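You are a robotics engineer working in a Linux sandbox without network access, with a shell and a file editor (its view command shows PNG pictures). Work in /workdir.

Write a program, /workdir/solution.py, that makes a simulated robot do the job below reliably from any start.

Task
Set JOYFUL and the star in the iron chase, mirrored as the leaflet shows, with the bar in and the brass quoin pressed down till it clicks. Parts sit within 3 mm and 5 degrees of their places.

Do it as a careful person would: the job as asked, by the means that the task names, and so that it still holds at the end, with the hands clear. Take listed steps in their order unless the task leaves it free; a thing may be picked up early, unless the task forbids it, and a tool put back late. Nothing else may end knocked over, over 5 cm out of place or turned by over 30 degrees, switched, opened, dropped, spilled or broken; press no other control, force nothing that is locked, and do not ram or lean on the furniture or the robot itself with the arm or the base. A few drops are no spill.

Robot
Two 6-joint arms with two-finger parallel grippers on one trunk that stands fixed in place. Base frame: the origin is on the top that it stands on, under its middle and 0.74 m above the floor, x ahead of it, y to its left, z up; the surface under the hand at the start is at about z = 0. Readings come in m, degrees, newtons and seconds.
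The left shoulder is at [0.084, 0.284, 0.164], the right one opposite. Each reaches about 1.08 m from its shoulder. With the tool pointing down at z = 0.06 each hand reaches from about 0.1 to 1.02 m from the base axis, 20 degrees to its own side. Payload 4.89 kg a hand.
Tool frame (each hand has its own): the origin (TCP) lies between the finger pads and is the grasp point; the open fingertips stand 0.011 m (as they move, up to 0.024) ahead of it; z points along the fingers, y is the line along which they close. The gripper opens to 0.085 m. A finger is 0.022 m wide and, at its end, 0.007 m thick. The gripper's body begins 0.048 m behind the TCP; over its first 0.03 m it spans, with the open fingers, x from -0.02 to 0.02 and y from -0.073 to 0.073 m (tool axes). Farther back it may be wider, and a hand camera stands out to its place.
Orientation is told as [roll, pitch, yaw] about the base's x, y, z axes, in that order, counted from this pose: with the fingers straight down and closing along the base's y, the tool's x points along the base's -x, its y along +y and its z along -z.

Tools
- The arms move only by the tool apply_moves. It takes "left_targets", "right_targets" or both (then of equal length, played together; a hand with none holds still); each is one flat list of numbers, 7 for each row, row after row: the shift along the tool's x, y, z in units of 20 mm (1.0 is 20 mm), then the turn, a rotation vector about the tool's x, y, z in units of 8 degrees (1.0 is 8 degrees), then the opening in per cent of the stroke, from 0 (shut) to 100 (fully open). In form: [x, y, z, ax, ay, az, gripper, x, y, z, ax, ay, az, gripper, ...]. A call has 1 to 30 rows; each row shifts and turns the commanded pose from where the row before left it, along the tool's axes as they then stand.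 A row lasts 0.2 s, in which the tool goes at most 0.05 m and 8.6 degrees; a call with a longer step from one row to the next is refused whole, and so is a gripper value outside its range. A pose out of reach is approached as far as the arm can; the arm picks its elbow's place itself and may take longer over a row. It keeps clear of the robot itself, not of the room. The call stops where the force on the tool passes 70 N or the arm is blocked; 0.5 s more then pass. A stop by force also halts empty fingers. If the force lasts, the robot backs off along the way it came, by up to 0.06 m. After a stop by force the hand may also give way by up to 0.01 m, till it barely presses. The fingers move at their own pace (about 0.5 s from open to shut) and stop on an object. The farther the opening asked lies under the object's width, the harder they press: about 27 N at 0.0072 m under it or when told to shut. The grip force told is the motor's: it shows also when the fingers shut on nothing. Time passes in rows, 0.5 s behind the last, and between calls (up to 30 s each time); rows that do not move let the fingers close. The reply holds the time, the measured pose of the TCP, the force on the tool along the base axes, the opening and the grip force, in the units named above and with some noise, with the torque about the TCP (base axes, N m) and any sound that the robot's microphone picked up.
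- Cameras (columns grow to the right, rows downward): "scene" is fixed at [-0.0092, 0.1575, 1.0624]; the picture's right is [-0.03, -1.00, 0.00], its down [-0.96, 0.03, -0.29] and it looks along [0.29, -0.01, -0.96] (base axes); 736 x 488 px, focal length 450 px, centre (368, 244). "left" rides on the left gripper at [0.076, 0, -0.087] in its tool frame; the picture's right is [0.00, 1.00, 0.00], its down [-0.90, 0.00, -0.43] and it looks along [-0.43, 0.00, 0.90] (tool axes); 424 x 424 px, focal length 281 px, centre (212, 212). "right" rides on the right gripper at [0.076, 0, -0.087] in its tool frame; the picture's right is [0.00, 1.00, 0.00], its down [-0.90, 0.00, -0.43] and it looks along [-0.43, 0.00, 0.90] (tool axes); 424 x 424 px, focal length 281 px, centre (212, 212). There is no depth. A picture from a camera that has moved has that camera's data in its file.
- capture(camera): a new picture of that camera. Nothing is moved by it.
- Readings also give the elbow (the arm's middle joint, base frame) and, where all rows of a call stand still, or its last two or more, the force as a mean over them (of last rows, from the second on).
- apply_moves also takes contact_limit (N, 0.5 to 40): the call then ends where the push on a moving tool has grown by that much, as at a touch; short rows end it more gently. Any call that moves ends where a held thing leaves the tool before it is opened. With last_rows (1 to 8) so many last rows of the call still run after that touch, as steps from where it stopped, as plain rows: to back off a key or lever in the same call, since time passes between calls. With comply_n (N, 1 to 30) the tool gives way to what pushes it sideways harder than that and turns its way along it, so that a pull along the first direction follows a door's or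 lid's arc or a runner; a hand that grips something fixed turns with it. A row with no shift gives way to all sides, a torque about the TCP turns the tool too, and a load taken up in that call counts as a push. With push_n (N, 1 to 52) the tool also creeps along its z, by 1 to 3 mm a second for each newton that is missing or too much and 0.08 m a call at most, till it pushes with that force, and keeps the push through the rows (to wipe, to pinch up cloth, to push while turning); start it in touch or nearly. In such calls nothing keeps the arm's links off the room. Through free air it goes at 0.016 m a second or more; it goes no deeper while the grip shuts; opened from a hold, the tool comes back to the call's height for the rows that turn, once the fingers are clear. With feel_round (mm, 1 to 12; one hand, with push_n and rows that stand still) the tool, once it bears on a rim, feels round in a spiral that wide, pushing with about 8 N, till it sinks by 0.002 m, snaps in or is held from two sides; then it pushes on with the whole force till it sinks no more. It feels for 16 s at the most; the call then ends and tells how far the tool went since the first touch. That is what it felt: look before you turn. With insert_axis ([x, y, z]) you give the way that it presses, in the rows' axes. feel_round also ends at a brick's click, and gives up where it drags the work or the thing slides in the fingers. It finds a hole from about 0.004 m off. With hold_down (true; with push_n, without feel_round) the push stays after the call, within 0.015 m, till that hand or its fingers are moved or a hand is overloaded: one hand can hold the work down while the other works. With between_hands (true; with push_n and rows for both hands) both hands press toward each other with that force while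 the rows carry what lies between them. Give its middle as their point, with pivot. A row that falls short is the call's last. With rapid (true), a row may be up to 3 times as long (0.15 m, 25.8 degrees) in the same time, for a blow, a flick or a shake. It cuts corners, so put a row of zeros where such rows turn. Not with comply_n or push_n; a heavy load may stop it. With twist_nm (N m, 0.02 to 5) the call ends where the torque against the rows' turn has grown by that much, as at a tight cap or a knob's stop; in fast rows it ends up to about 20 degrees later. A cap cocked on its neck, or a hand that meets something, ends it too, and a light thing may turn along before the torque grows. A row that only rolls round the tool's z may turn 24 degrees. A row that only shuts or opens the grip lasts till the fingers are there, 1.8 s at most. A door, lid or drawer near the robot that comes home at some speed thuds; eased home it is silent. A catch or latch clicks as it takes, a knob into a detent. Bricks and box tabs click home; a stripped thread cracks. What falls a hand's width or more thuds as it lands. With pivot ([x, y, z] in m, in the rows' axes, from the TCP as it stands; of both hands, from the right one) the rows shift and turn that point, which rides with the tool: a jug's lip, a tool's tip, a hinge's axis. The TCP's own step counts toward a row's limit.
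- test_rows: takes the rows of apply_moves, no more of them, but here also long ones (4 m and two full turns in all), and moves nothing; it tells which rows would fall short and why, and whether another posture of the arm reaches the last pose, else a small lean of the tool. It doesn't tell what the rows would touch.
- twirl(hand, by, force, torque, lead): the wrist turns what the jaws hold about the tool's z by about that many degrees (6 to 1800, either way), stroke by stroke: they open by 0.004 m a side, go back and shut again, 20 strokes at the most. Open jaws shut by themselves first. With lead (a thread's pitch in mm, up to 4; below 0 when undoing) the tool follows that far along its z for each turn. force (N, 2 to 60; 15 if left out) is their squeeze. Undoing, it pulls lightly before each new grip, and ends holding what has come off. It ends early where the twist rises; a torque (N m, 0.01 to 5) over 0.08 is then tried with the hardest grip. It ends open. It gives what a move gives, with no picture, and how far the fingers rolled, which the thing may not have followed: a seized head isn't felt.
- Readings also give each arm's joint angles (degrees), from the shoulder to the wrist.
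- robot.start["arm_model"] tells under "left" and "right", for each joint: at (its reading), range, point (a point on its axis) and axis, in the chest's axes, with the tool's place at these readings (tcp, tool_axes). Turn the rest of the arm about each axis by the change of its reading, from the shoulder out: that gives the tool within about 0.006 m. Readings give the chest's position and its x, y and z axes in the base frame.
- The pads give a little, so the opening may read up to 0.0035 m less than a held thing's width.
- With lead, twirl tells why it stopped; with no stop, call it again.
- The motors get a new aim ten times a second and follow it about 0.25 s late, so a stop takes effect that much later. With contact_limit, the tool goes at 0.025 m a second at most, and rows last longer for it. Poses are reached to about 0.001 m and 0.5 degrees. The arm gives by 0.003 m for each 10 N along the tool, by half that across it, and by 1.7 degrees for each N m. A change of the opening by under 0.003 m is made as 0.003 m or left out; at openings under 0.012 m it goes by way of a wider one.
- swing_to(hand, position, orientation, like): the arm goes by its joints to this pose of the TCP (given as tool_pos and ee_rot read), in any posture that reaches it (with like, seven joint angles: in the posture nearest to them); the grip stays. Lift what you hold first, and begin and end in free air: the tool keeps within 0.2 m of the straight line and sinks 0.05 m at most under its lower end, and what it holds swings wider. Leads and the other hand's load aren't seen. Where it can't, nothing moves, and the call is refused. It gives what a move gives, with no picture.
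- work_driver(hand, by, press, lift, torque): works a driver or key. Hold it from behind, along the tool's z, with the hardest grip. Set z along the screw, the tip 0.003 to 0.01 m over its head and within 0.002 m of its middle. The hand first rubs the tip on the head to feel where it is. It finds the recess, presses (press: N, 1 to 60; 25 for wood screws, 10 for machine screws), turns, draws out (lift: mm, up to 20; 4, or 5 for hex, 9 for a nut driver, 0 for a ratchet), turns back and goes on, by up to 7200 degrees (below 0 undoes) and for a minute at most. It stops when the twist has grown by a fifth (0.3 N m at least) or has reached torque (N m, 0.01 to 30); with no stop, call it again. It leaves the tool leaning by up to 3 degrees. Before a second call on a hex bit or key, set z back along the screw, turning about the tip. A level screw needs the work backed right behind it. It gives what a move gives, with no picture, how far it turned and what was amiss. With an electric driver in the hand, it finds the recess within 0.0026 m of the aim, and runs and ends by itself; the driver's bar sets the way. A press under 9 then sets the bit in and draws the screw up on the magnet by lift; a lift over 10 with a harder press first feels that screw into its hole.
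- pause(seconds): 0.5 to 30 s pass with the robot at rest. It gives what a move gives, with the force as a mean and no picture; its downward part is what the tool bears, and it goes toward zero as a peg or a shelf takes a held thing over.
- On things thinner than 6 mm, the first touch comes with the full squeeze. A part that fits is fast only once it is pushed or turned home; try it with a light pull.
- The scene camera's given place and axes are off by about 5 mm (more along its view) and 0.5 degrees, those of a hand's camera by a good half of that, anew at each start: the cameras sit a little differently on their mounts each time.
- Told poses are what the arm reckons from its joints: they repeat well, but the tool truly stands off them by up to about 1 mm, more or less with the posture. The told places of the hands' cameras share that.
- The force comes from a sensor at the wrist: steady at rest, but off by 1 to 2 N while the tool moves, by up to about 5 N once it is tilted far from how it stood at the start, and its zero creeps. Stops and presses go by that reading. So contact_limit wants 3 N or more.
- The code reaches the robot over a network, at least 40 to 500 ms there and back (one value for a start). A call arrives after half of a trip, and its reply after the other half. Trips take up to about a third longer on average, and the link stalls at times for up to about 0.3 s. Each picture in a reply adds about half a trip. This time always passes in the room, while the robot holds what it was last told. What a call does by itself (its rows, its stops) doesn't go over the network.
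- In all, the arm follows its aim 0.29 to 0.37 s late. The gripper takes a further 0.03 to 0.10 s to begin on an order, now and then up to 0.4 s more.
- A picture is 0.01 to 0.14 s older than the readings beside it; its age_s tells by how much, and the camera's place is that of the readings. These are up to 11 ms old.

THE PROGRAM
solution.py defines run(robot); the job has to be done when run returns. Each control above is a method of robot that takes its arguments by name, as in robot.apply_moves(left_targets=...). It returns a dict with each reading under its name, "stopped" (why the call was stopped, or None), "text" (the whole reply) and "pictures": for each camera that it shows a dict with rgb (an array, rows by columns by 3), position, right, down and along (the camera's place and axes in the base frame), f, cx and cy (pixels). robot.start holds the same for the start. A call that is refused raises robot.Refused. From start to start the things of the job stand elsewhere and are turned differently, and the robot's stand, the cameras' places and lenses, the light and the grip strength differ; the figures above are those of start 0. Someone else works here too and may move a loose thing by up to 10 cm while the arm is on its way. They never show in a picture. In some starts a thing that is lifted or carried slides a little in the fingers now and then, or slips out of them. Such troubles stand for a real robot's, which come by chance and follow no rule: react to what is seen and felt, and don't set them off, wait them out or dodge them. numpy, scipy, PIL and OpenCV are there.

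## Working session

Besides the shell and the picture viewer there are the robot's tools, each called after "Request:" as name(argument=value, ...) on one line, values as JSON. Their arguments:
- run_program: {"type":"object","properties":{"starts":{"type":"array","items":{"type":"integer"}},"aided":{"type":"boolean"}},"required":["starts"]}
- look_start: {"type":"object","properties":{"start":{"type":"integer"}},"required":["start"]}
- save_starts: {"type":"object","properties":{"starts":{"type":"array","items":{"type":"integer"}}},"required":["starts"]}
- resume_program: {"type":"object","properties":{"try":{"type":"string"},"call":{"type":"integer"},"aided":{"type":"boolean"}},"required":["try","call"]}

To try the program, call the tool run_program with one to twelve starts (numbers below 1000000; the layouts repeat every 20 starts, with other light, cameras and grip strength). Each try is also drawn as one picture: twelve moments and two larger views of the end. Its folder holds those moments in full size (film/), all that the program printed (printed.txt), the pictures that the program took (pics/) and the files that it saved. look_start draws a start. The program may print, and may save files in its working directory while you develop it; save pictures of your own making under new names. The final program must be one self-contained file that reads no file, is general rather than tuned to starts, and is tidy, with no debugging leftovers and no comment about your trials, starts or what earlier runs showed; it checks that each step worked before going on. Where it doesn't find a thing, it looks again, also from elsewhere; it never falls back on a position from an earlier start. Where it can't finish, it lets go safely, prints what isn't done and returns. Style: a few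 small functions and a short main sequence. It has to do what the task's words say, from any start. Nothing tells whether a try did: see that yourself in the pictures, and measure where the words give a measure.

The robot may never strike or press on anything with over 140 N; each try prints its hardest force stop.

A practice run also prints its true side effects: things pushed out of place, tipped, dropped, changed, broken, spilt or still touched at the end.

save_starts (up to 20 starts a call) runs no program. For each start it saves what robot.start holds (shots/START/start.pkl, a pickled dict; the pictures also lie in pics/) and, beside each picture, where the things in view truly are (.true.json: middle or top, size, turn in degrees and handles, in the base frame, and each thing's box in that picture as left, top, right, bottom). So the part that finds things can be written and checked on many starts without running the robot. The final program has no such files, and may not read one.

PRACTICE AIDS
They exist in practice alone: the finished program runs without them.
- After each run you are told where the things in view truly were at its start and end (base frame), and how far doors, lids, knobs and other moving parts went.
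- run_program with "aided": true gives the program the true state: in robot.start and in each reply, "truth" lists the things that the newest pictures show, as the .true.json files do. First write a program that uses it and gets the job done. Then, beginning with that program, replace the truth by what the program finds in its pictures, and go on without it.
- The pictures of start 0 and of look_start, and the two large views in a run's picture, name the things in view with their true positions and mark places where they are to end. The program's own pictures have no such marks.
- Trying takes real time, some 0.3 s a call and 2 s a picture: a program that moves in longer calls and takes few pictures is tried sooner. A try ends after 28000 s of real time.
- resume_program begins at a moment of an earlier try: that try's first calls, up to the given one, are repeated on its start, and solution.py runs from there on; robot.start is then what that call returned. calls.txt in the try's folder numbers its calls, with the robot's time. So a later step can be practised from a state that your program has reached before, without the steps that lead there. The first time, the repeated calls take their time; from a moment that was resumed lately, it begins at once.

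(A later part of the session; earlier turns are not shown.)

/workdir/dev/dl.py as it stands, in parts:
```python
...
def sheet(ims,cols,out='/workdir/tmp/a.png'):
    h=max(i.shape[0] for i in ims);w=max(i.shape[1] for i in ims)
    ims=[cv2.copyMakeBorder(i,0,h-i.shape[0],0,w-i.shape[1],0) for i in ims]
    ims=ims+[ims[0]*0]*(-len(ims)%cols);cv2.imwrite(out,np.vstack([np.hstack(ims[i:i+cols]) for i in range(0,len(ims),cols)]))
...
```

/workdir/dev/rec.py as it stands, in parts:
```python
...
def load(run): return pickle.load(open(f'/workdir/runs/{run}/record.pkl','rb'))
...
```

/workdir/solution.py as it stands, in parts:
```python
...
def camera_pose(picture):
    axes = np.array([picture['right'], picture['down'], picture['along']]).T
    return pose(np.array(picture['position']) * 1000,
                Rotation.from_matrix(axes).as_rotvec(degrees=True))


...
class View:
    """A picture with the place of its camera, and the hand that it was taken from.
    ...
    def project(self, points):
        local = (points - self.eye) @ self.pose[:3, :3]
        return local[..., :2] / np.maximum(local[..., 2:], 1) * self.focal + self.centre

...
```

Request:
run_program(starts=[3024,3025,3026,3027,3028,3029,3030,3031,3040,3041,3046,3050])

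```text
start 3024: the program ran to its end; ended at 498 s after 349 calls; force stops 0; side effects: none; picture: runs/060_start3024/film.png
truly, at the start (base frame, m): letter j block middle [0.426, -0.014, 0.02], turned 169.0 degrees; letter o block middle [0.209, -0.01, 0.02], turned -29.0 degrees; letter y block middle [0.335, 0.078, 0.02], turned 175.0 degrees; letter f block middle [0.344, -0.229, 0.02], turned -74.0 degrees; letter u block middle [0.246, 0.067, 0.02], turned 2.0 degrees; letter l block middle [0.377, -0.3, 0.02], turned -10.0 degrees; star block middle [0.305, -0.005, 0.02], turned 67.0 degrees; spacing bar middle [0.403, -0.175, 0.017], turned -90.0 degrees; brass quoin middle [0.357, -0.104, 0.019], turned -62.0 degrees; greeting in type leaflet middle [0.583, -0.164, 0.133], turned -89.0 degrees; letterpress board middle [0.315, -0.175, 0.004], turned -90.0 degrees; iron chase middle [0.265, -0.175, 0.017], turned -90.0 degrees; envelope pack middle [0.62, 0.315, 0.01], turned -83.0 degrees; jute twine middle [0.63, -0.605, 0.037], turned 90.0 degrees
truly, at the end (base frame, m): letter o block middle [0.284, -0.232, 0.025], turned -90.0 degrees; letter y block middle [0.284, -0.204, 0.025], turned -90.0 degrees; letter f block middle [0.284, -0.18, 0.025], turned -90.0 degrees; letter u block middle [0.284, -0.155, 0.025], turned -90.0 degrees; letter l block middle [0.284, -0.13, 0.025], turned -90.0 degrees; star block middle [0.284, -0.103, 0.025], turned -90.0 degrees; spacing bar middle [0.259, -0.175, 0.022], turned -90.0 degrees; brass quoin middle [0.24, -0.175, 0.024], turned -90.0 degrees; greeting in type leaflet middle [0.583, -0.164, 0.133], turned -89.0 degrees; envelope pack middle [0.62, 0.315, 0.01], turned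 -83.0 degrees
Done: all is set and the quoin is home.

start 3025: the program ran to its end; ended at 507 s after 343 calls; force stops 0; side effects: none; picture: runs/060_start3025/film.png
truly, at the start (base frame, m): letter j block middle [0.397, 0.162, 0.02], turned -135.0 degrees; letter o block middle [0.221, -0.246, 0.02], turned 83.0 degrees; letter y block middle [0.256, 0.149, 0.02], turned 147.0 degrees; letter f block middle [0.302, -0.241, 0.02], turned 125.0 degrees; letter u block middle [0.365, 0.23, 0.02], turned -9.0 degrees; letter l block middle [0.346, -0.099, 0.02], turned -30.0 degrees; star block middle [0.345, 0.062, 0.02], turned 96.0 degrees; spacing bar middle [0.403, -0.025, 0.017], turned -90.0 degrees; brass quoin middle [0.351, -0.025, 0.019], turned -90.0 degrees; greeting in type leaflet middle [0.579, 0.043, 0.133], turned -90.0 degrees; envelope pack middle [0.62, 0.465, 0.01], turned -83.0 degrees; letterpress board middle [0.315, -0.025, 0.004], turned -90.0 degrees; iron chase middle [0.265, -0.025, 0.017], turned -90.0 degrees
truly, at the end (base frame, m): letter j block middle [0.283, -0.107, 0.025], turned -90.0 degrees; letter o block middle [0.283, -0.082, 0.025], turned 90.0 degrees; letter y block middle [0.283, -0.054, 0.025], turned -90.0 degrees; letter f block middle [0.283, -0.03, 0.025], turned -90.0 degrees; letter u block middle [0.283, -0.005, 0.025], turned -90.0 degrees; letter l block middle [0.283, 0.02, 0.025], turned -90.0 degrees; star block middle [0.283, 0.047, 0.025], turned -90.0 degrees; spacing bar middle [0.258, -0.025, 0.022], turned -90.0 degrees; brass quoin middle [0.24, -0.025, 0.024], turned -90.0 degrees; greeting in type leaflet middle [0.579, 0.043, 0.133], turned -90.0 degrees
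Done: all is set and the quoin is home.

start 3026: the program ran to its end; ended at 562 s after 374 calls; force stops 0; side effects: none; picture: runs/060_start3026/film.png
truly, at the start (base frame, m): letter j block middle [0.254, 0.077, 0.02], turned 162.0 degrees; letter o block middle [0.116, -0.261, 0.02], turned -14.0 degrees; letter y block middle [0.232, 0.163, 0.02], turned -35.0 degrees; letter f block middle [0.344, -0.29, 0.017], turned 86.0 degrees; letter u block middle [0.14, 0.171, 0.02], turned -132.0 degrees; letter l block middle [0.254, -0.233, 0.02], turned -155.0 degrees; star block middle [0.25, 0.01, 0.02], turned -93.0 degrees; spacing bar middle [0.303, -0.075, 0.017], turned -90.0 degrees; brass quoin middle [0.251, -0.075, 0.019], turned -90.0 degrees; greeting in type leaflet middle [0.483, 0.053, 0.133], turned -94.0 degrees; envelope pack middle [0.52, 0.415, 0.01], turned -83.0 degrees
truly, at the end (base frame, m): letter j block middle [0.183, -0.157, 0.025], turned -90.0 degrees; letter o block middle [0.183, -0.132, 0.025], turned -90.0 degrees; letter y block middle [0.183, -0.104, 0.025], turned -90.0 degrees; letter f block middle [0.183, -0.08, 0.025], turned -90.0 degrees; letter u block middle [0.183, -0.055, 0.025], turned -90.0 degrees; letter l block middle [0.183, -0.03, 0.025], turned -90.0 degrees; star block middle [0.183, -0.003, 0.025], turned -90.0 degrees; spacing bar middle [0.158, -0.075, 0.022], turned -90.0 degrees; brass quoin middle [0.14, -0.075, 0.024], turned -90.0 degrees; greeting in type leaflet middle [0.483, 0.053, 0.133], turned -94.0 degrees
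Done: all is set and the quoin is home.

start 3027: the program ran to its end; ended at 553 s after 371 calls; force stops 0; side effects: none; picture: runs/060_start3027/film.png
truly, at the start (base frame, m): letter j block middle [0.353, -0.021, 0.02], turned -129.0 degrees; letter o block middle [0.316, -0.346, 0.017], turned -137.0 degrees; letter y block middle [0.208, 0.071, 0.02], turned -74.0 degrees; letter f block middle [0.322, -0.236, 0.02], turned 85.0 degrees; letter u block middle [0.197, 0.179, 0.02], turned 46.0 degrees; letter l block middle [0.42, -0.236, 0.02], turned -167.0 degrees; star block middle [0.384, 0.077, 0.02], turned -134.0 degrees; spacing bar middle [0.403, -0.075, 0.017], turned -90.0 degrees; brass quoin middle [0.343, -0.11, 0.019], turned -107.0 degrees; greeting in type leaflet middle [0.577, -0.072, 0.133], turned -87.0 degrees; envelope pack middle [0.62, 0.415, 0.01], turned -83.0 degrees; letterpress board middle [0.315, -0.075, 0.004], turned -90.0 degrees; jute twine middle [0.63, -0.505, 0.037], turned 90.0 degrees; iron chase middle [0.265, -0.075, 0.017], turned -90.0 degrees
truly, at the end (base frame, m): letter j block middle [0.283, -0.157, 0.025], turned -90.0 degrees; letter o block middle [0.283, -0.133, 0.025], turned -90.0 degrees; letter y block middle [0.283, -0.105, 0.025], turned -90.0 degrees; letter f block middle [0.283, -0.08, 0.025], turned -90.0 degrees; letter u block middle [0.283, -0.055, 0.025], turned -90.0 degrees; letter l block middle [0.283, -0.03, 0.025], turned -90.0 degrees; star block middle [0.283, -0.003, 0.025], turned -90.0 degrees; spacing bar middle [0.258, -0.076, 0.022], turned -90.0 degrees; brass quoin middle [0.24, -0.075, 0.024], turned -90.0 degrees; greeting in type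 leaflet middle [0.577, -0.072, 0.133], turned -87.0 degrees
Setback: J does not lie where it was seen.
Done: all is set and the quoin is home.

start 3028: the program ran to its end; ended at 546 s after 358 calls; force stops 0; side effects: none; picture: runs/060_start3028/film.png
truly, at the start (base frame, m): letter j block middle [0.302, 0.183, 0.02], turned -110.0 degrees; letter o block middle [0.394, -0.284, 0.02], turned -40.0 degrees; letter y block middle [0.276, 0.134, 0.02], turned -120.0 degrees; letter f block middle [0.298, -0.162, 0.02], turned 157.0 degrees; letter u block middle [0.188, 0.212, 0.018], turned -84.0 degrees; letter l block middle [0.361, -0.083, 0.02], turned -114.0 degrees; star block middle [0.392, 0.127, 0.02], turned 135.0 degrees; spacing bar middle [0.403, -0.025, 0.017], turned -90.0 degrees; brass quoin middle [0.327, 0.126, 0.019], turned -82.0 degrees; greeting in type leaflet middle [0.596, -0.087, 0.133], turned -95.0 degrees; letterpress board middle [0.315, -0.025, 0.004], turned -90.0 degrees; envelope pack middle [0.62, 0.465, 0.01], turned -83.0 degrees; iron chase middle [0.265, -0.025, 0.017], turned -90.0 degrees
truly, at the end (base frame, m): letter j block middle [0.283, -0.107, 0.025], turned -90.0 degrees; letter o block middle [0.283, -0.082, 0.025], turned -90.0 degrees; letter y block middle [0.283, -0.054, 0.025], turned -90.0 degrees; letter f block middle [0.283, -0.03, 0.025], turned -90.0 degrees; letter u block middle [0.283, -0.005, 0.025], turned -90.0 degrees; letter l block middle [0.283, 0.02, 0.025], turned -90.0 degrees; star block middle [0.283, 0.047, 0.025], turned -90.0 degrees; spacing bar middle [0.258, -0.026, 0.022], turned -90.0 degrees; brass quoin middle [0.24, -0.025, 0.024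], turned -90.0 degrees; greeting in type leaflet middle [0.596, -0.087, 0.133], turned -95.0 degrees
Done: all is set and the quoin is home.

start 3029: the program ran to its end; ended at 589 s after 344 calls; force stops 0; side effects: none; picture: runs/060_start3029/film.png
truly, at the start (base frame, m): letter j block middle [0.427, 0.063, 0.02], turned 37.0 degrees; letter o block middle [0.27, -0.294, 0.02], turned 76.0 degrees; letter y block middle [0.245, 0.058, 0.02], turned 96.0 degrees; letter f block middle [0.34, -0.309, 0.02], turned -24.0 degrees; letter u block middle [0.204, 0.131, 0.02], turned -165.0 degrees; letter l block middle [0.445, -0.255, 0.017], turned -37.0 degrees; star block middle [0.301, 0.091, 0.02], turned 105.0 degrees; spacing bar middle [0.403, -0.125, 0.017], turned -90.0 degrees; brass quoin middle [0.354, -0.151, 0.019], turned 136.0 degrees; greeting in type leaflet middle [0.591, -0.103, 0.133], turned -87.0 degrees; envelope pack middle [0.62, 0.365, 0.01], turned -83.0 degrees; letterpress board middle [0.315, -0.125, 0.004], turned -90.0 degrees; iron chase middle [0.265, -0.125, 0.017], turned -90.0 degrees
truly, at the end (base frame, m): letter j block middle [0.284, -0.207, 0.025], turned -90.0 degrees; letter o block middle [0.284, -0.182, 0.025], turned 90.0 degrees; letter y block middle [0.284, -0.154, 0.025], turned -90.0 degrees; letter f block middle [0.284, -0.13, 0.025], turned -90.0 degrees; letter u block middle [0.284, -0.105, 0.025], turned -90.0 degrees; letter l block middle [0.284, -0.08, 0.025], turned -90.0 degrees; star block middle [0.284, -0.053, 0.025], turned -90.0 degrees; spacing bar middle [0.259, -0.125, 0.022], turned -90.0 degrees; brass quoin middle [0.24, -0.125, 0.024], turned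 90.0 degrees; greeting in type leaflet middle [0.591, -0.103, 0.133], turned -87.0 degrees
Done: all is set and the quoin is home.

start 3030: the program ran to its end; ended at 737 s after 416 calls; force stops 0; side effects: none; picture: runs/060_start3030/film.png
truly, at the start (base frame, m): letter j block middle [0.463, -0.02, 0.009], turned -90.0 degrees; letter y block middle [0.207, 0.002, 0.02], turned -67.0 degrees; letter f block middle [0.325, -0.325, 0.02], turned -170.0 degrees; letter u block middle [0.337, 0.076, 0.02], turned -178.0 degrees; letter l block middle [0.419, -0.379, 0.02], turned -120.0 degrees; star block middle [0.302, 0.015, 0.02], turned -136.0 degrees; spacing bar middle [0.403, -0.175, 0.017], turned -90.0 degrees; brass quoin middle [0.349, -0.093, 0.019], turned 88.0 degrees; greeting in type leaflet middle [0.59, -0.164, 0.133], turned -84.0 degrees; envelope pack middle [0.62, 0.315, 0.01], turned -83.0 degrees; jute twine middle [0.63, -0.605, 0.037], turned 90.0 degrees; letterpress board middle [0.315, -0.175, 0.004], turned -90.0 degrees; iron chase middle [0.265, -0.175, 0.017], turned -90.0 degrees
truly, at the end (base frame, m): letter j block middle [0.284, -0.256, 0.025], turned -90.0 degrees; letter o block middle [0.284, -0.232, 0.025], turned 90.0 degrees; letter y block middle [0.284, -0.204, 0.025], turned -90.0 degrees; letter f block middle [0.284, -0.18, 0.025], turned -90.0 degrees; letter u block middle [0.284, -0.154, 0.025], turned -90.0 degrees; letter l block middle [0.284, -0.13, 0.025], turned -90.0 degrees; star block middle [0.284, -0.103, 0.025], turned -90.0 degrees; spacing bar middle [0.259, -0.175, 0.022], turned -90.0 degrees; brass quoin middle [0.24, -0.175, 0.024], turned 90.0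 degrees; greeting in type leaflet middle [0.59, -0.164, 0.133], turned -84.0 degrees; envelope pack middle [0.62, 0.315, 0.01], turned -83.0 degrees
Setback: the fingers did not close on bar.
Done: all is set and the quoin is home.

start 3031: the program ran to its end; ended at 664 s after 403 calls; force stops 0; side effects: none; picture: runs/060_start3031/film.png
truly, at the start (base frame, m): letter j block middle [0.296, 0.127, 0.02], turned -16.0 degrees; letter o block middle [0.383, -0.307, 0.02], turned -164.0 degrees; letter y block middle [0.245, 0.07, 0.02], turned 80.0 degrees; letter f block middle [0.457, -0.28, 0.012], turned -142.0 degrees; letter u block middle [0.237, 0.155, 0.02], turned -21.0 degrees; letter l block middle [0.326, -0.244, 0.02], turned 177.0 degrees; star block middle [0.359, 0.052, 0.02], turned -65.0 degrees; spacing bar middle [0.447, 0.016, 0.009], turned -92.0 degrees; brass quoin middle [0.351, -0.075, 0.019], turned -90.0 degrees; greeting in type leaflet middle [0.586, -0.107, 0.133], turned -95.0 degrees; envelope pack middle [0.62, 0.415, 0.01], turned -83.0 degrees; letterpress board middle [0.315, -0.075, 0.004], turned -90.0 degrees; iron chase middle [0.265, -0.075, 0.017], turned -90.0 degrees
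truly, at the end (base frame, m): letter j block middle [0.284, -0.157, 0.025], turned -90.0 degrees; letter o block middle [0.284, -0.132, 0.025], turned -90.0 degrees; letter y block middle [0.284, -0.104, 0.025], turned -90.0 degrees; letter f block middle [0.284, -0.08, 0.025], turned -90.0 degrees; letter u block middle [0.284, -0.055, 0.025], turned -90.0 degrees; letter l block middle [0.284, -0.03, 0.025], turned -90.0 degrees; star block middle [0.284, -0.003, 0.025], turned -90.0 degrees; spacing bar middle [0.259, -0.075, 0.022], turned -90.0 degrees; brass quoin middle [0.24, -0.075, 0.024], turned -90.0 degrees; greeting in type leaflet middle [0.586, -0.107, 0.133], turned -95.0 degrees
Done: all is set and the quoin is home.

start 3040: the program ran to its end; ended at 715 s after 418 calls; force stops 0; side effects: none; picture: runs/060_start3040/film.png
truly, at the start (base frame, m): letter j block middle [0.296, 0.043, 0.02], turned 55.0 degrees; letter o block middle [0.399, -0.259, 0.016], turned -177.0 degrees; letter y block middle [0.138, 0.179, 0.018], turned -121.0 degrees; letter f block middle [0.249, -0.22, 0.02], turned -99.0 degrees; letter u block middle [0.265, 0.2, 0.02], turned -113.0 degrees; letter l block middle [0.364, 0.115, 0.02], turned -70.0 degrees; star block middle [0.28, 0.115, 0.02], turned -60.0 degrees; spacing bar middle [0.353, -0.025, 0.017], turned -90.0 degrees; brass quoin middle [0.319, -0.088, 0.019], turned 83.0 degrees; greeting in type leaflet middle [0.54, 0.027, 0.133], turned -94.0 degrees; envelope pack middle [0.57, 0.465, 0.01], turned -83.0 degrees; letterpress board middle [0.265, -0.025, 0.004], turned -90.0 degrees
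truly, at the end (base frame, m): letter j block middle [0.233, -0.107, 0.025], turned -90.0 degrees; letter o block middle [0.233, -0.082, 0.025], turned -90.0 degrees; letter y block middle [0.233, -0.054, 0.025], turned -90.0 degrees; letter f block middle [0.233, -0.03, 0.025], turned -90.0 degrees; letter u block middle [0.233, -0.004, 0.025], turned -90.0 degrees; letter l block middle [0.233, 0.02, 0.025], turned -90.0 degrees; star block middle [0.233, 0.047, 0.025], turned -90.0 degrees; spacing bar middle [0.208, -0.025, 0.022], turned -90.0 degrees; brass quoin middle [0.19, -0.025, 0.024], turned 90.0 degrees; greeting in type leaflet middle [0.54, 0.027, 0.133], turned -94.0 degrees
Setback: star does not lie where it was seen.
Done: all is set and the quoin is home.

start 3041: the program ran to its end; ended at 642 s after 370 calls; force stops 0; side effects: none; picture: runs/060_start3041/film.png
truly, at the start (base frame, m): letter j block middle [0.366, 0.07, 0.02], turned 32.0 degrees; letter o block middle [0.227, -0.286, 0.02], turned -90.0 degrees; letter y block middle [0.139, 0.092, 0.018], turned -123.0 degrees; letter f block middle [0.322, -0.321, 0.02], turned 59.0 degrees; letter u block middle [0.135, 0.029, 0.017], turned 80.0 degrees; letter l block middle [0.362, -0.242, 0.02], turned 66.0 degrees; star block middle [0.308, 0.01, 0.02], turned 107.0 degrees; spacing bar middle [0.329, -0.125, 0.017], turned -61.0 degrees; brass quoin middle [0.358, 0.01, 0.019], turned 80.0 degrees; greeting in type leaflet middle [0.538, -0.1, 0.133], turned -95.0 degrees; envelope pack middle [0.57, 0.365, 0.01], turned -83.0 degrees; letterpress board middle [0.265, -0.125, 0.004], turned -90.0 degrees; iron chase middle [0.215, -0.125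, 0.017], turned -90.0 degrees; jute twine middle [0.58, -0.555, 0.037], turned 90.0 degrees
truly, at the end (base frame, m): letter j block middle [0.234, -0.207, 0.025], turned -90.0 degrees; letter o block middle [0.234, -0.182, 0.025], turned -90.0 degrees; letter y block middle [0.234, -0.154, 0.025], turned -90.0 degrees; letter f block middle [0.234, -0.13, 0.025], turned -90.0 degrees; letter u block middle [0.234, -0.105, 0.025], turned -90.0 degrees; letter l block middle [0.234, -0.08, 0.025], turned -90.0 degrees; star block middle [0.234, -0.053, 0.025], turned -90.0 degrees; spacing bar middle [0.209, -0.125, 0.022], turned -90.0 degrees; brass quoin middle [0.19, -0.125, 0.024], turned 90.0 degrees; greeting in type leaflet middle [0.538, -0.1, 0.133], turned -95.0 degrees; envelope pack middle [0.57, 0.365, 0.01], turned -83.0 degrees
Done: all is set and the quoin is home.

start 3046: the program ran to its end; ended at 519 s after 367 calls; force stops 0; side effects: none; picture: runs/060_start3046/film.png
truly, at the start (base frame, m): letter j block middle [0.254, 0.077, 0.02], turned 162.0 degrees; letter o block middle [0.116, -0.261, 0.02], turned -14.0 degrees; letter y block middle [0.232, 0.163, 0.02], turned -35.0 degrees; letter f block middle [0.344, -0.29, 0.017], turned 86.0 degrees; letter u block middle [0.14, 0.171, 0.02], turned -132.0 degrees; letter l block middle [0.254, -0.233, 0.02], turned -155.0 degrees; star block middle [0.25, 0.01, 0.02], turned -93.0 degrees; spacing bar middle [0.303, -0.075, 0.017], turned -90.0 degrees; brass quoin middle [0.251, -0.075, 0.019], turned -90.0 degrees; envelope pack middle [0.52, 0.415, 0.01], turned -83.0 degrees; greeting in type leaflet middle [0.483, 0.053, 0.133], turned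 -94.0 degrees
truly, at the end (base frame, m): letter j block middle [0.183, -0.157, 0.025], turned -90.0 degrees; letter o block middle [0.183, -0.132, 0.025], turned -90.0 degrees; letter y block middle [0.183, -0.104, 0.025], turned -90.0 degrees; letter f block middle [0.183, -0.08, 0.025], turned -90.0 degrees; letter u block middle [0.184, -0.055, 0.025], turned -90.0 degrees; letter l block middle [0.184, -0.03, 0.025], turned -90.0 degrees; star block middle [0.184, -0.003, 0.025], turned -90.0 degrees; spacing bar middle [0.158, -0.075, 0.022], turned -90.0 degrees; brass quoin middle [0.14, -0.075, 0.024], turned -90.0 degrees; greeting in type leaflet middle [0.483, 0.053, 0.133], turned -94.0 degrees
Done: all is set and the quoin is home.

start 3050: the program ran to its end; ended at 685 s after 399 calls; force stops 0; side effects: none; picture: runs/060_start3050/film.png
truly, at the start (base frame, m): letter j block middle [0.463, -0.021, 0.009], turned -90.0 degrees; letter y block middle [0.207, 0.002, 0.02], turned -67.0 degrees; letter f block middle [0.325, -0.325, 0.02], turned -170.0 degrees; letter u block middle [0.337, 0.076, 0.02], turned -178.0 degrees; letter l block middle [0.419, -0.379, 0.02], turned -120.0 degrees; star block middle [0.302, 0.015, 0.02], turned -136.0 degrees; spacing bar middle [0.403, -0.175, 0.017], turned -90.0 degrees; brass quoin middle [0.349, -0.093, 0.019], turned 88.0 degrees; envelope pack middle [0.62, 0.315, 0.01], turned -83.0 degrees; jute twine middle [0.63, -0.605, 0.037], turned 90.0 degrees; greeting in type leaflet middle [0.589, -0.164, 0.133], turned -84.0 degrees
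truly, at the end (base frame, m): letter j block middle [0.284, -0.257, 0.025], turned -90.0 degrees; letter o block middle [0.284, -0.232, 0.025], turned 90.0 degrees; letter y block middle [0.284, -0.204, 0.025], turned -90.0 degrees; letter f block middle [0.284, -0.18, 0.025], turned -90.0 degrees; letter u block middle [0.284, -0.154, 0.025], turned -90.0 degrees; letter l block middle [0.284, -0.13, 0.025], turned -90.0 degrees; star block middle [0.284, -0.102, 0.025], turned -90.0 degrees; spacing bar middle [0.259, -0.175, 0.022], turned -90.0 degrees; brass quoin middle [0.24, -0.175, 0.024], turned 90.0 degrees; greeting in type leaflet middle [0.589, -0.164, 0.133], turned -84.0 degrees; envelope pack middle [0.62, 0.315, 0.01], turned -83.0 degrees
Done: all is set and the quoin is home.
```

```bash
cd /workdir && cmp solution.py tmp/solution_055.py && echo same && wc -l solution.py && ls runs/060_start3024 runs/060_start3024/film && ls runs/060_start3024/pics | tail -8 && cat runs/060_start3024/printed.txt | tail -20
```

```text
same
1906 solution.py
runs/060_start3024:
calls.txt
film
film.png
pics
printed.txt
solution.py

runs/060_start3024/film:
00_0s.png
01_19s.png
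02_45s.png
03_72s.png
04_96s.png
05_123s.png
06_164s.png
07_207s.png
08_258s.png
09_324s.png
10_405s.png
11_498s.png
367_right.json
367_right.png
379_right.json
379_right.png
383_right.json
383_right.png
387_right.json
387_right.png
Done: all is set and the quoin is home.
```

```bash
cd /workdir && cat dev/z3.py
```

```text
from dl import *
ims=[]
C={1023:(215,-75),1024:(265,-175),1025:(265,-25),1026:(165,-75),1027:(265,-75),1028:(265,-25),1029:(265,-125),1030:(265,-175),1031:(265,-75),1032:(265,-125),1033:(265,-25),1034:(265,-75)}
for s,(cx,cy) in C.items():
    f=sorted(glob.glob(f'/workdir/runs/040_start{s}/pics/*.png'))[-2]
    j=json.load(open(f[:-4]+'.json'));im=cv2.imread(f)
    if s==1023:print(j.keys())
    j['rgb']=im[:,:,::-1]
    j.setdefault('cx',212);j.setdefault('cy',212)
    v=View(j,camera_pose(j))
    yy,xx=np.meshgrid(np.linspace(cy+125,cy-125,500),np.linspace(cx+70,cx-70,280))
    px=v.project(np.dstack([xx,yy,xx*0+30])).astype('f4')
    o=cv2.remap(im,px,None,cv2.INTER_CUBIC);cv2.putText(o,str(s),(5,20),0,.7,(255,255,255),2);ims.append(o)
sheet(ims,3)
```

```bash
cd /workdir && ls runs/060_start3024/pics/*.png | tail -12 && tail -25 runs/060_start3024/calls.txt | cut -c1-160
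```

```text
runs/060_start3024/pics/294_right.png
runs/060_start3024/pics/302_right.png
runs/060_start3024/pics/307_right.png
runs/060_start3024/pics/323_right.png
runs/060_start3024/pics/332_right.png
runs/060_start3024/pics/345_right.png
runs/060_start3024/pics/353_right.png
runs/060_start3024/pics/358_right.png
runs/060_start3024/pics/367_right.png
runs/060_start3024/pics/379_right.png
runs/060_start3024/pics/383_right.png
runs/060_start3024/pics/387_right.png
325 466.6 s capture
326 468.2 s apply_moves
327 468.3 s test_rows
328 469.6 s apply_moves
329 472.8 s apply_moves
330 475.1 s apply_moves
331 477.5 s apply_moves
332 479.0 s apply_moves
333 479.2 s test_rows
334 482.1 s apply_moves
335 483.2 s pause
336 483.3 s capture
337 483.5 s test_rows
338 485.6 s apply_moves
339 486.7 s pause
340 486.8 s capture
341 487.0 s test_rows
342 489.1 s apply_moves
343 490.2 s pause
344 490.3 s capture
345 492.6 s apply_moves
346 493.5 s apply_moves
347 494.4 s apply_moves
348 494.6 s test_rows
349 497.9 s apply_moves
```

View /workdir/runs/060_start3024/film.png

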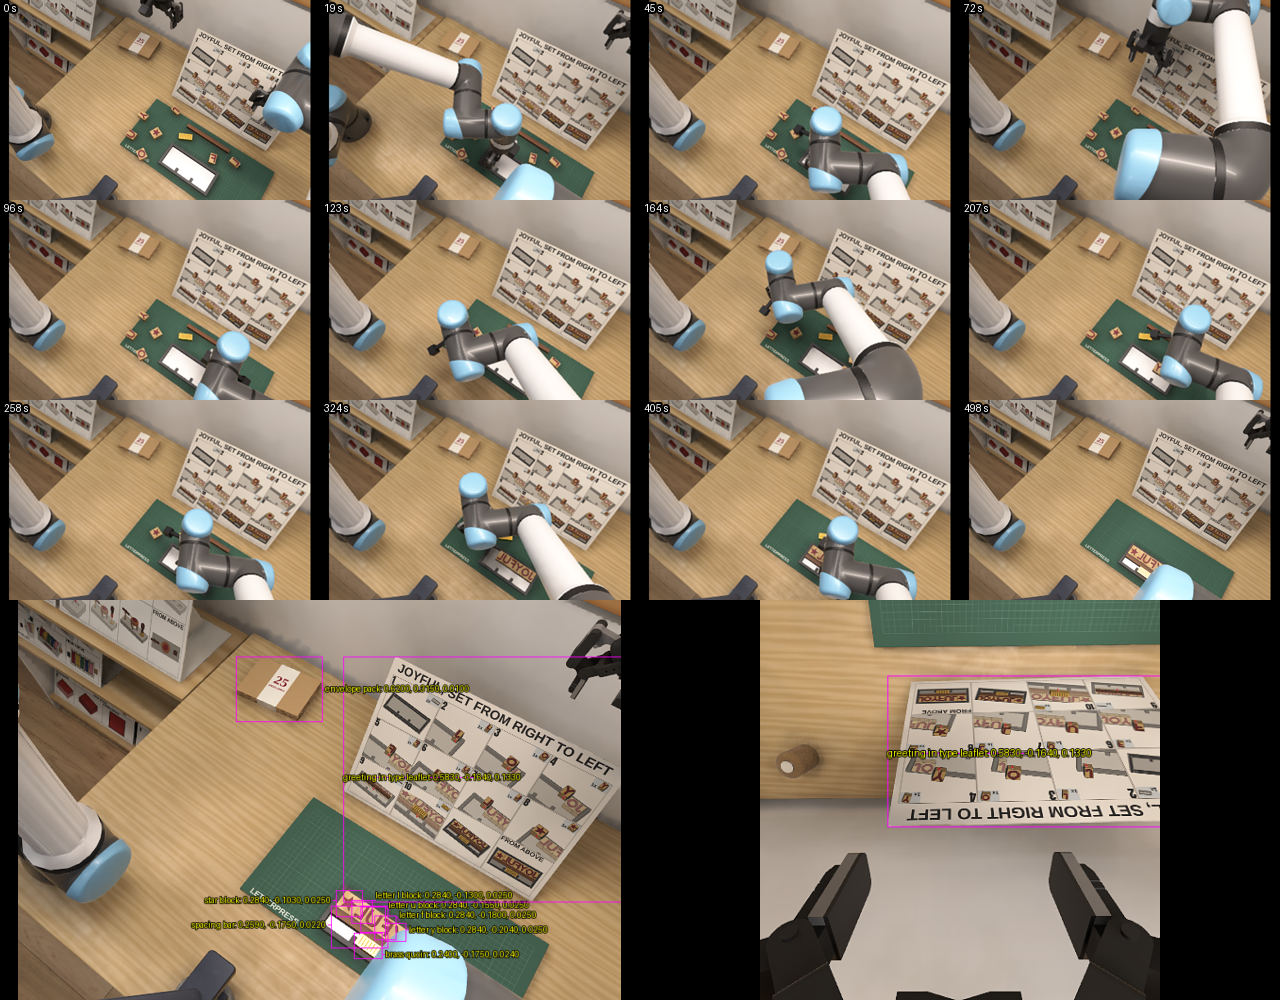

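```bash
cd /workdir/dev && cat > z9.py <<'E'
from dl import *
ims=[]
cx,cy=265,-175
for f in sorted(glob.glob('/workdir/runs/060_start3024/pics/*.png'))[-3:]:
    j=json.load(open(f[:-4]+'.json'));im=cv2.imread(f)
    j['rgb']=im[:,:,::-1]
    j.setdefault('cx',212);j.setdefault('cy',212)
    v=View(j,camera_pose(j))
    yy,xx=np.meshgrid(np.linspace(cy+125,cy-125,750),np.linspace(cx+70,cx-70,420))
    px=v.project(np.dstack([xx,yy,xx*0+30])).astype('f4')
    o=cv2.remap(im,px,None,cv2.INTER_CUBIC);cv2.putText(o,f[-13:],(5,20),0,.7,(255,255,255),2);ims.append(o)
sheet(ims,2)
E
python z9.py; ls -la /workdir/tmp/a.png; cmp /workdir/solution.py /workdir/tmp/solution_055.py && echo same
```

```text
-rw-r--r-- 1 agent agent 1010852 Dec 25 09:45 /workdir/tmp/a.png
same
```

View /workdir/tmp/a.png

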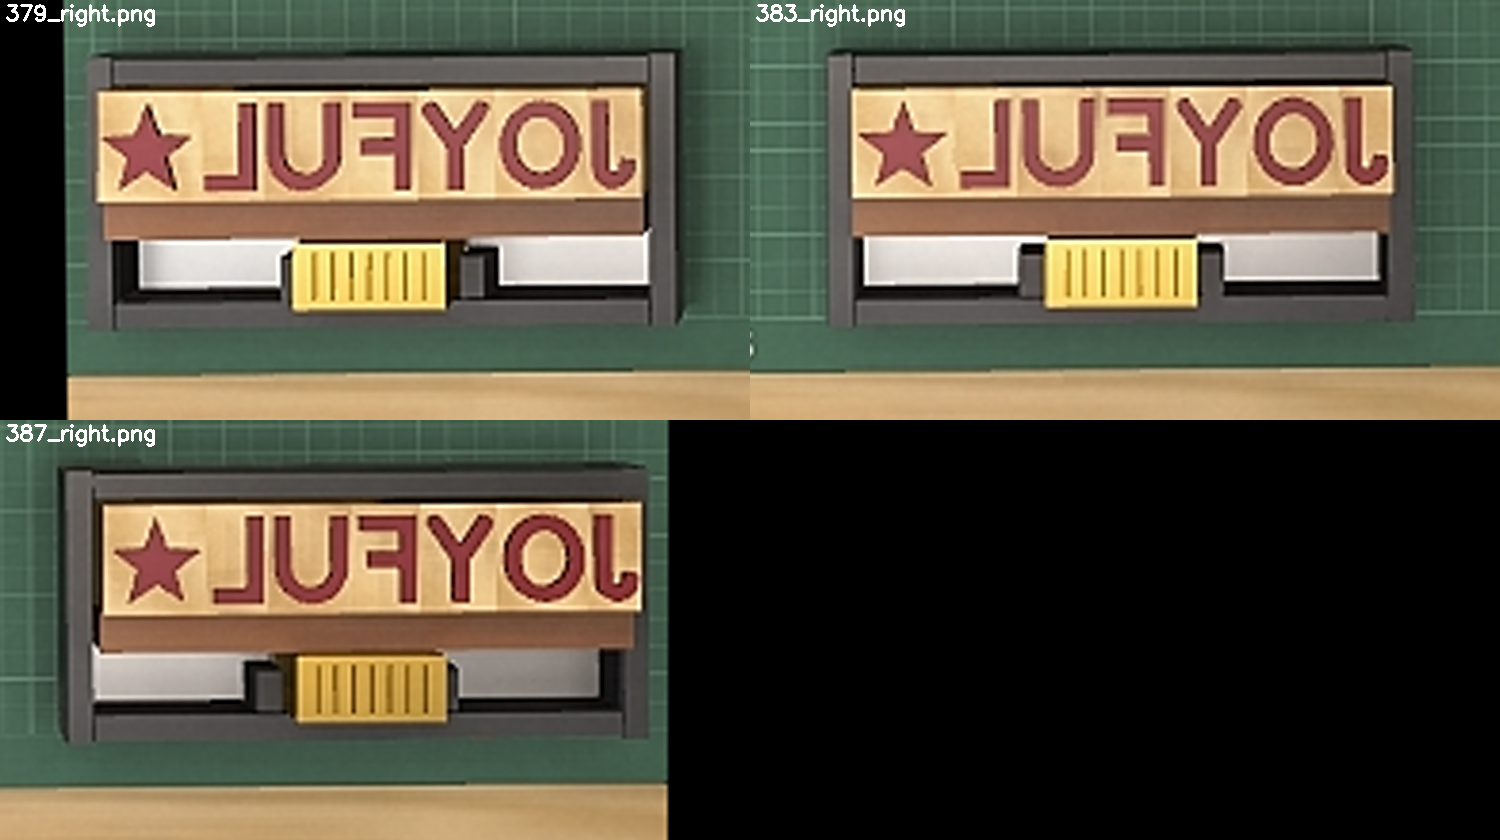

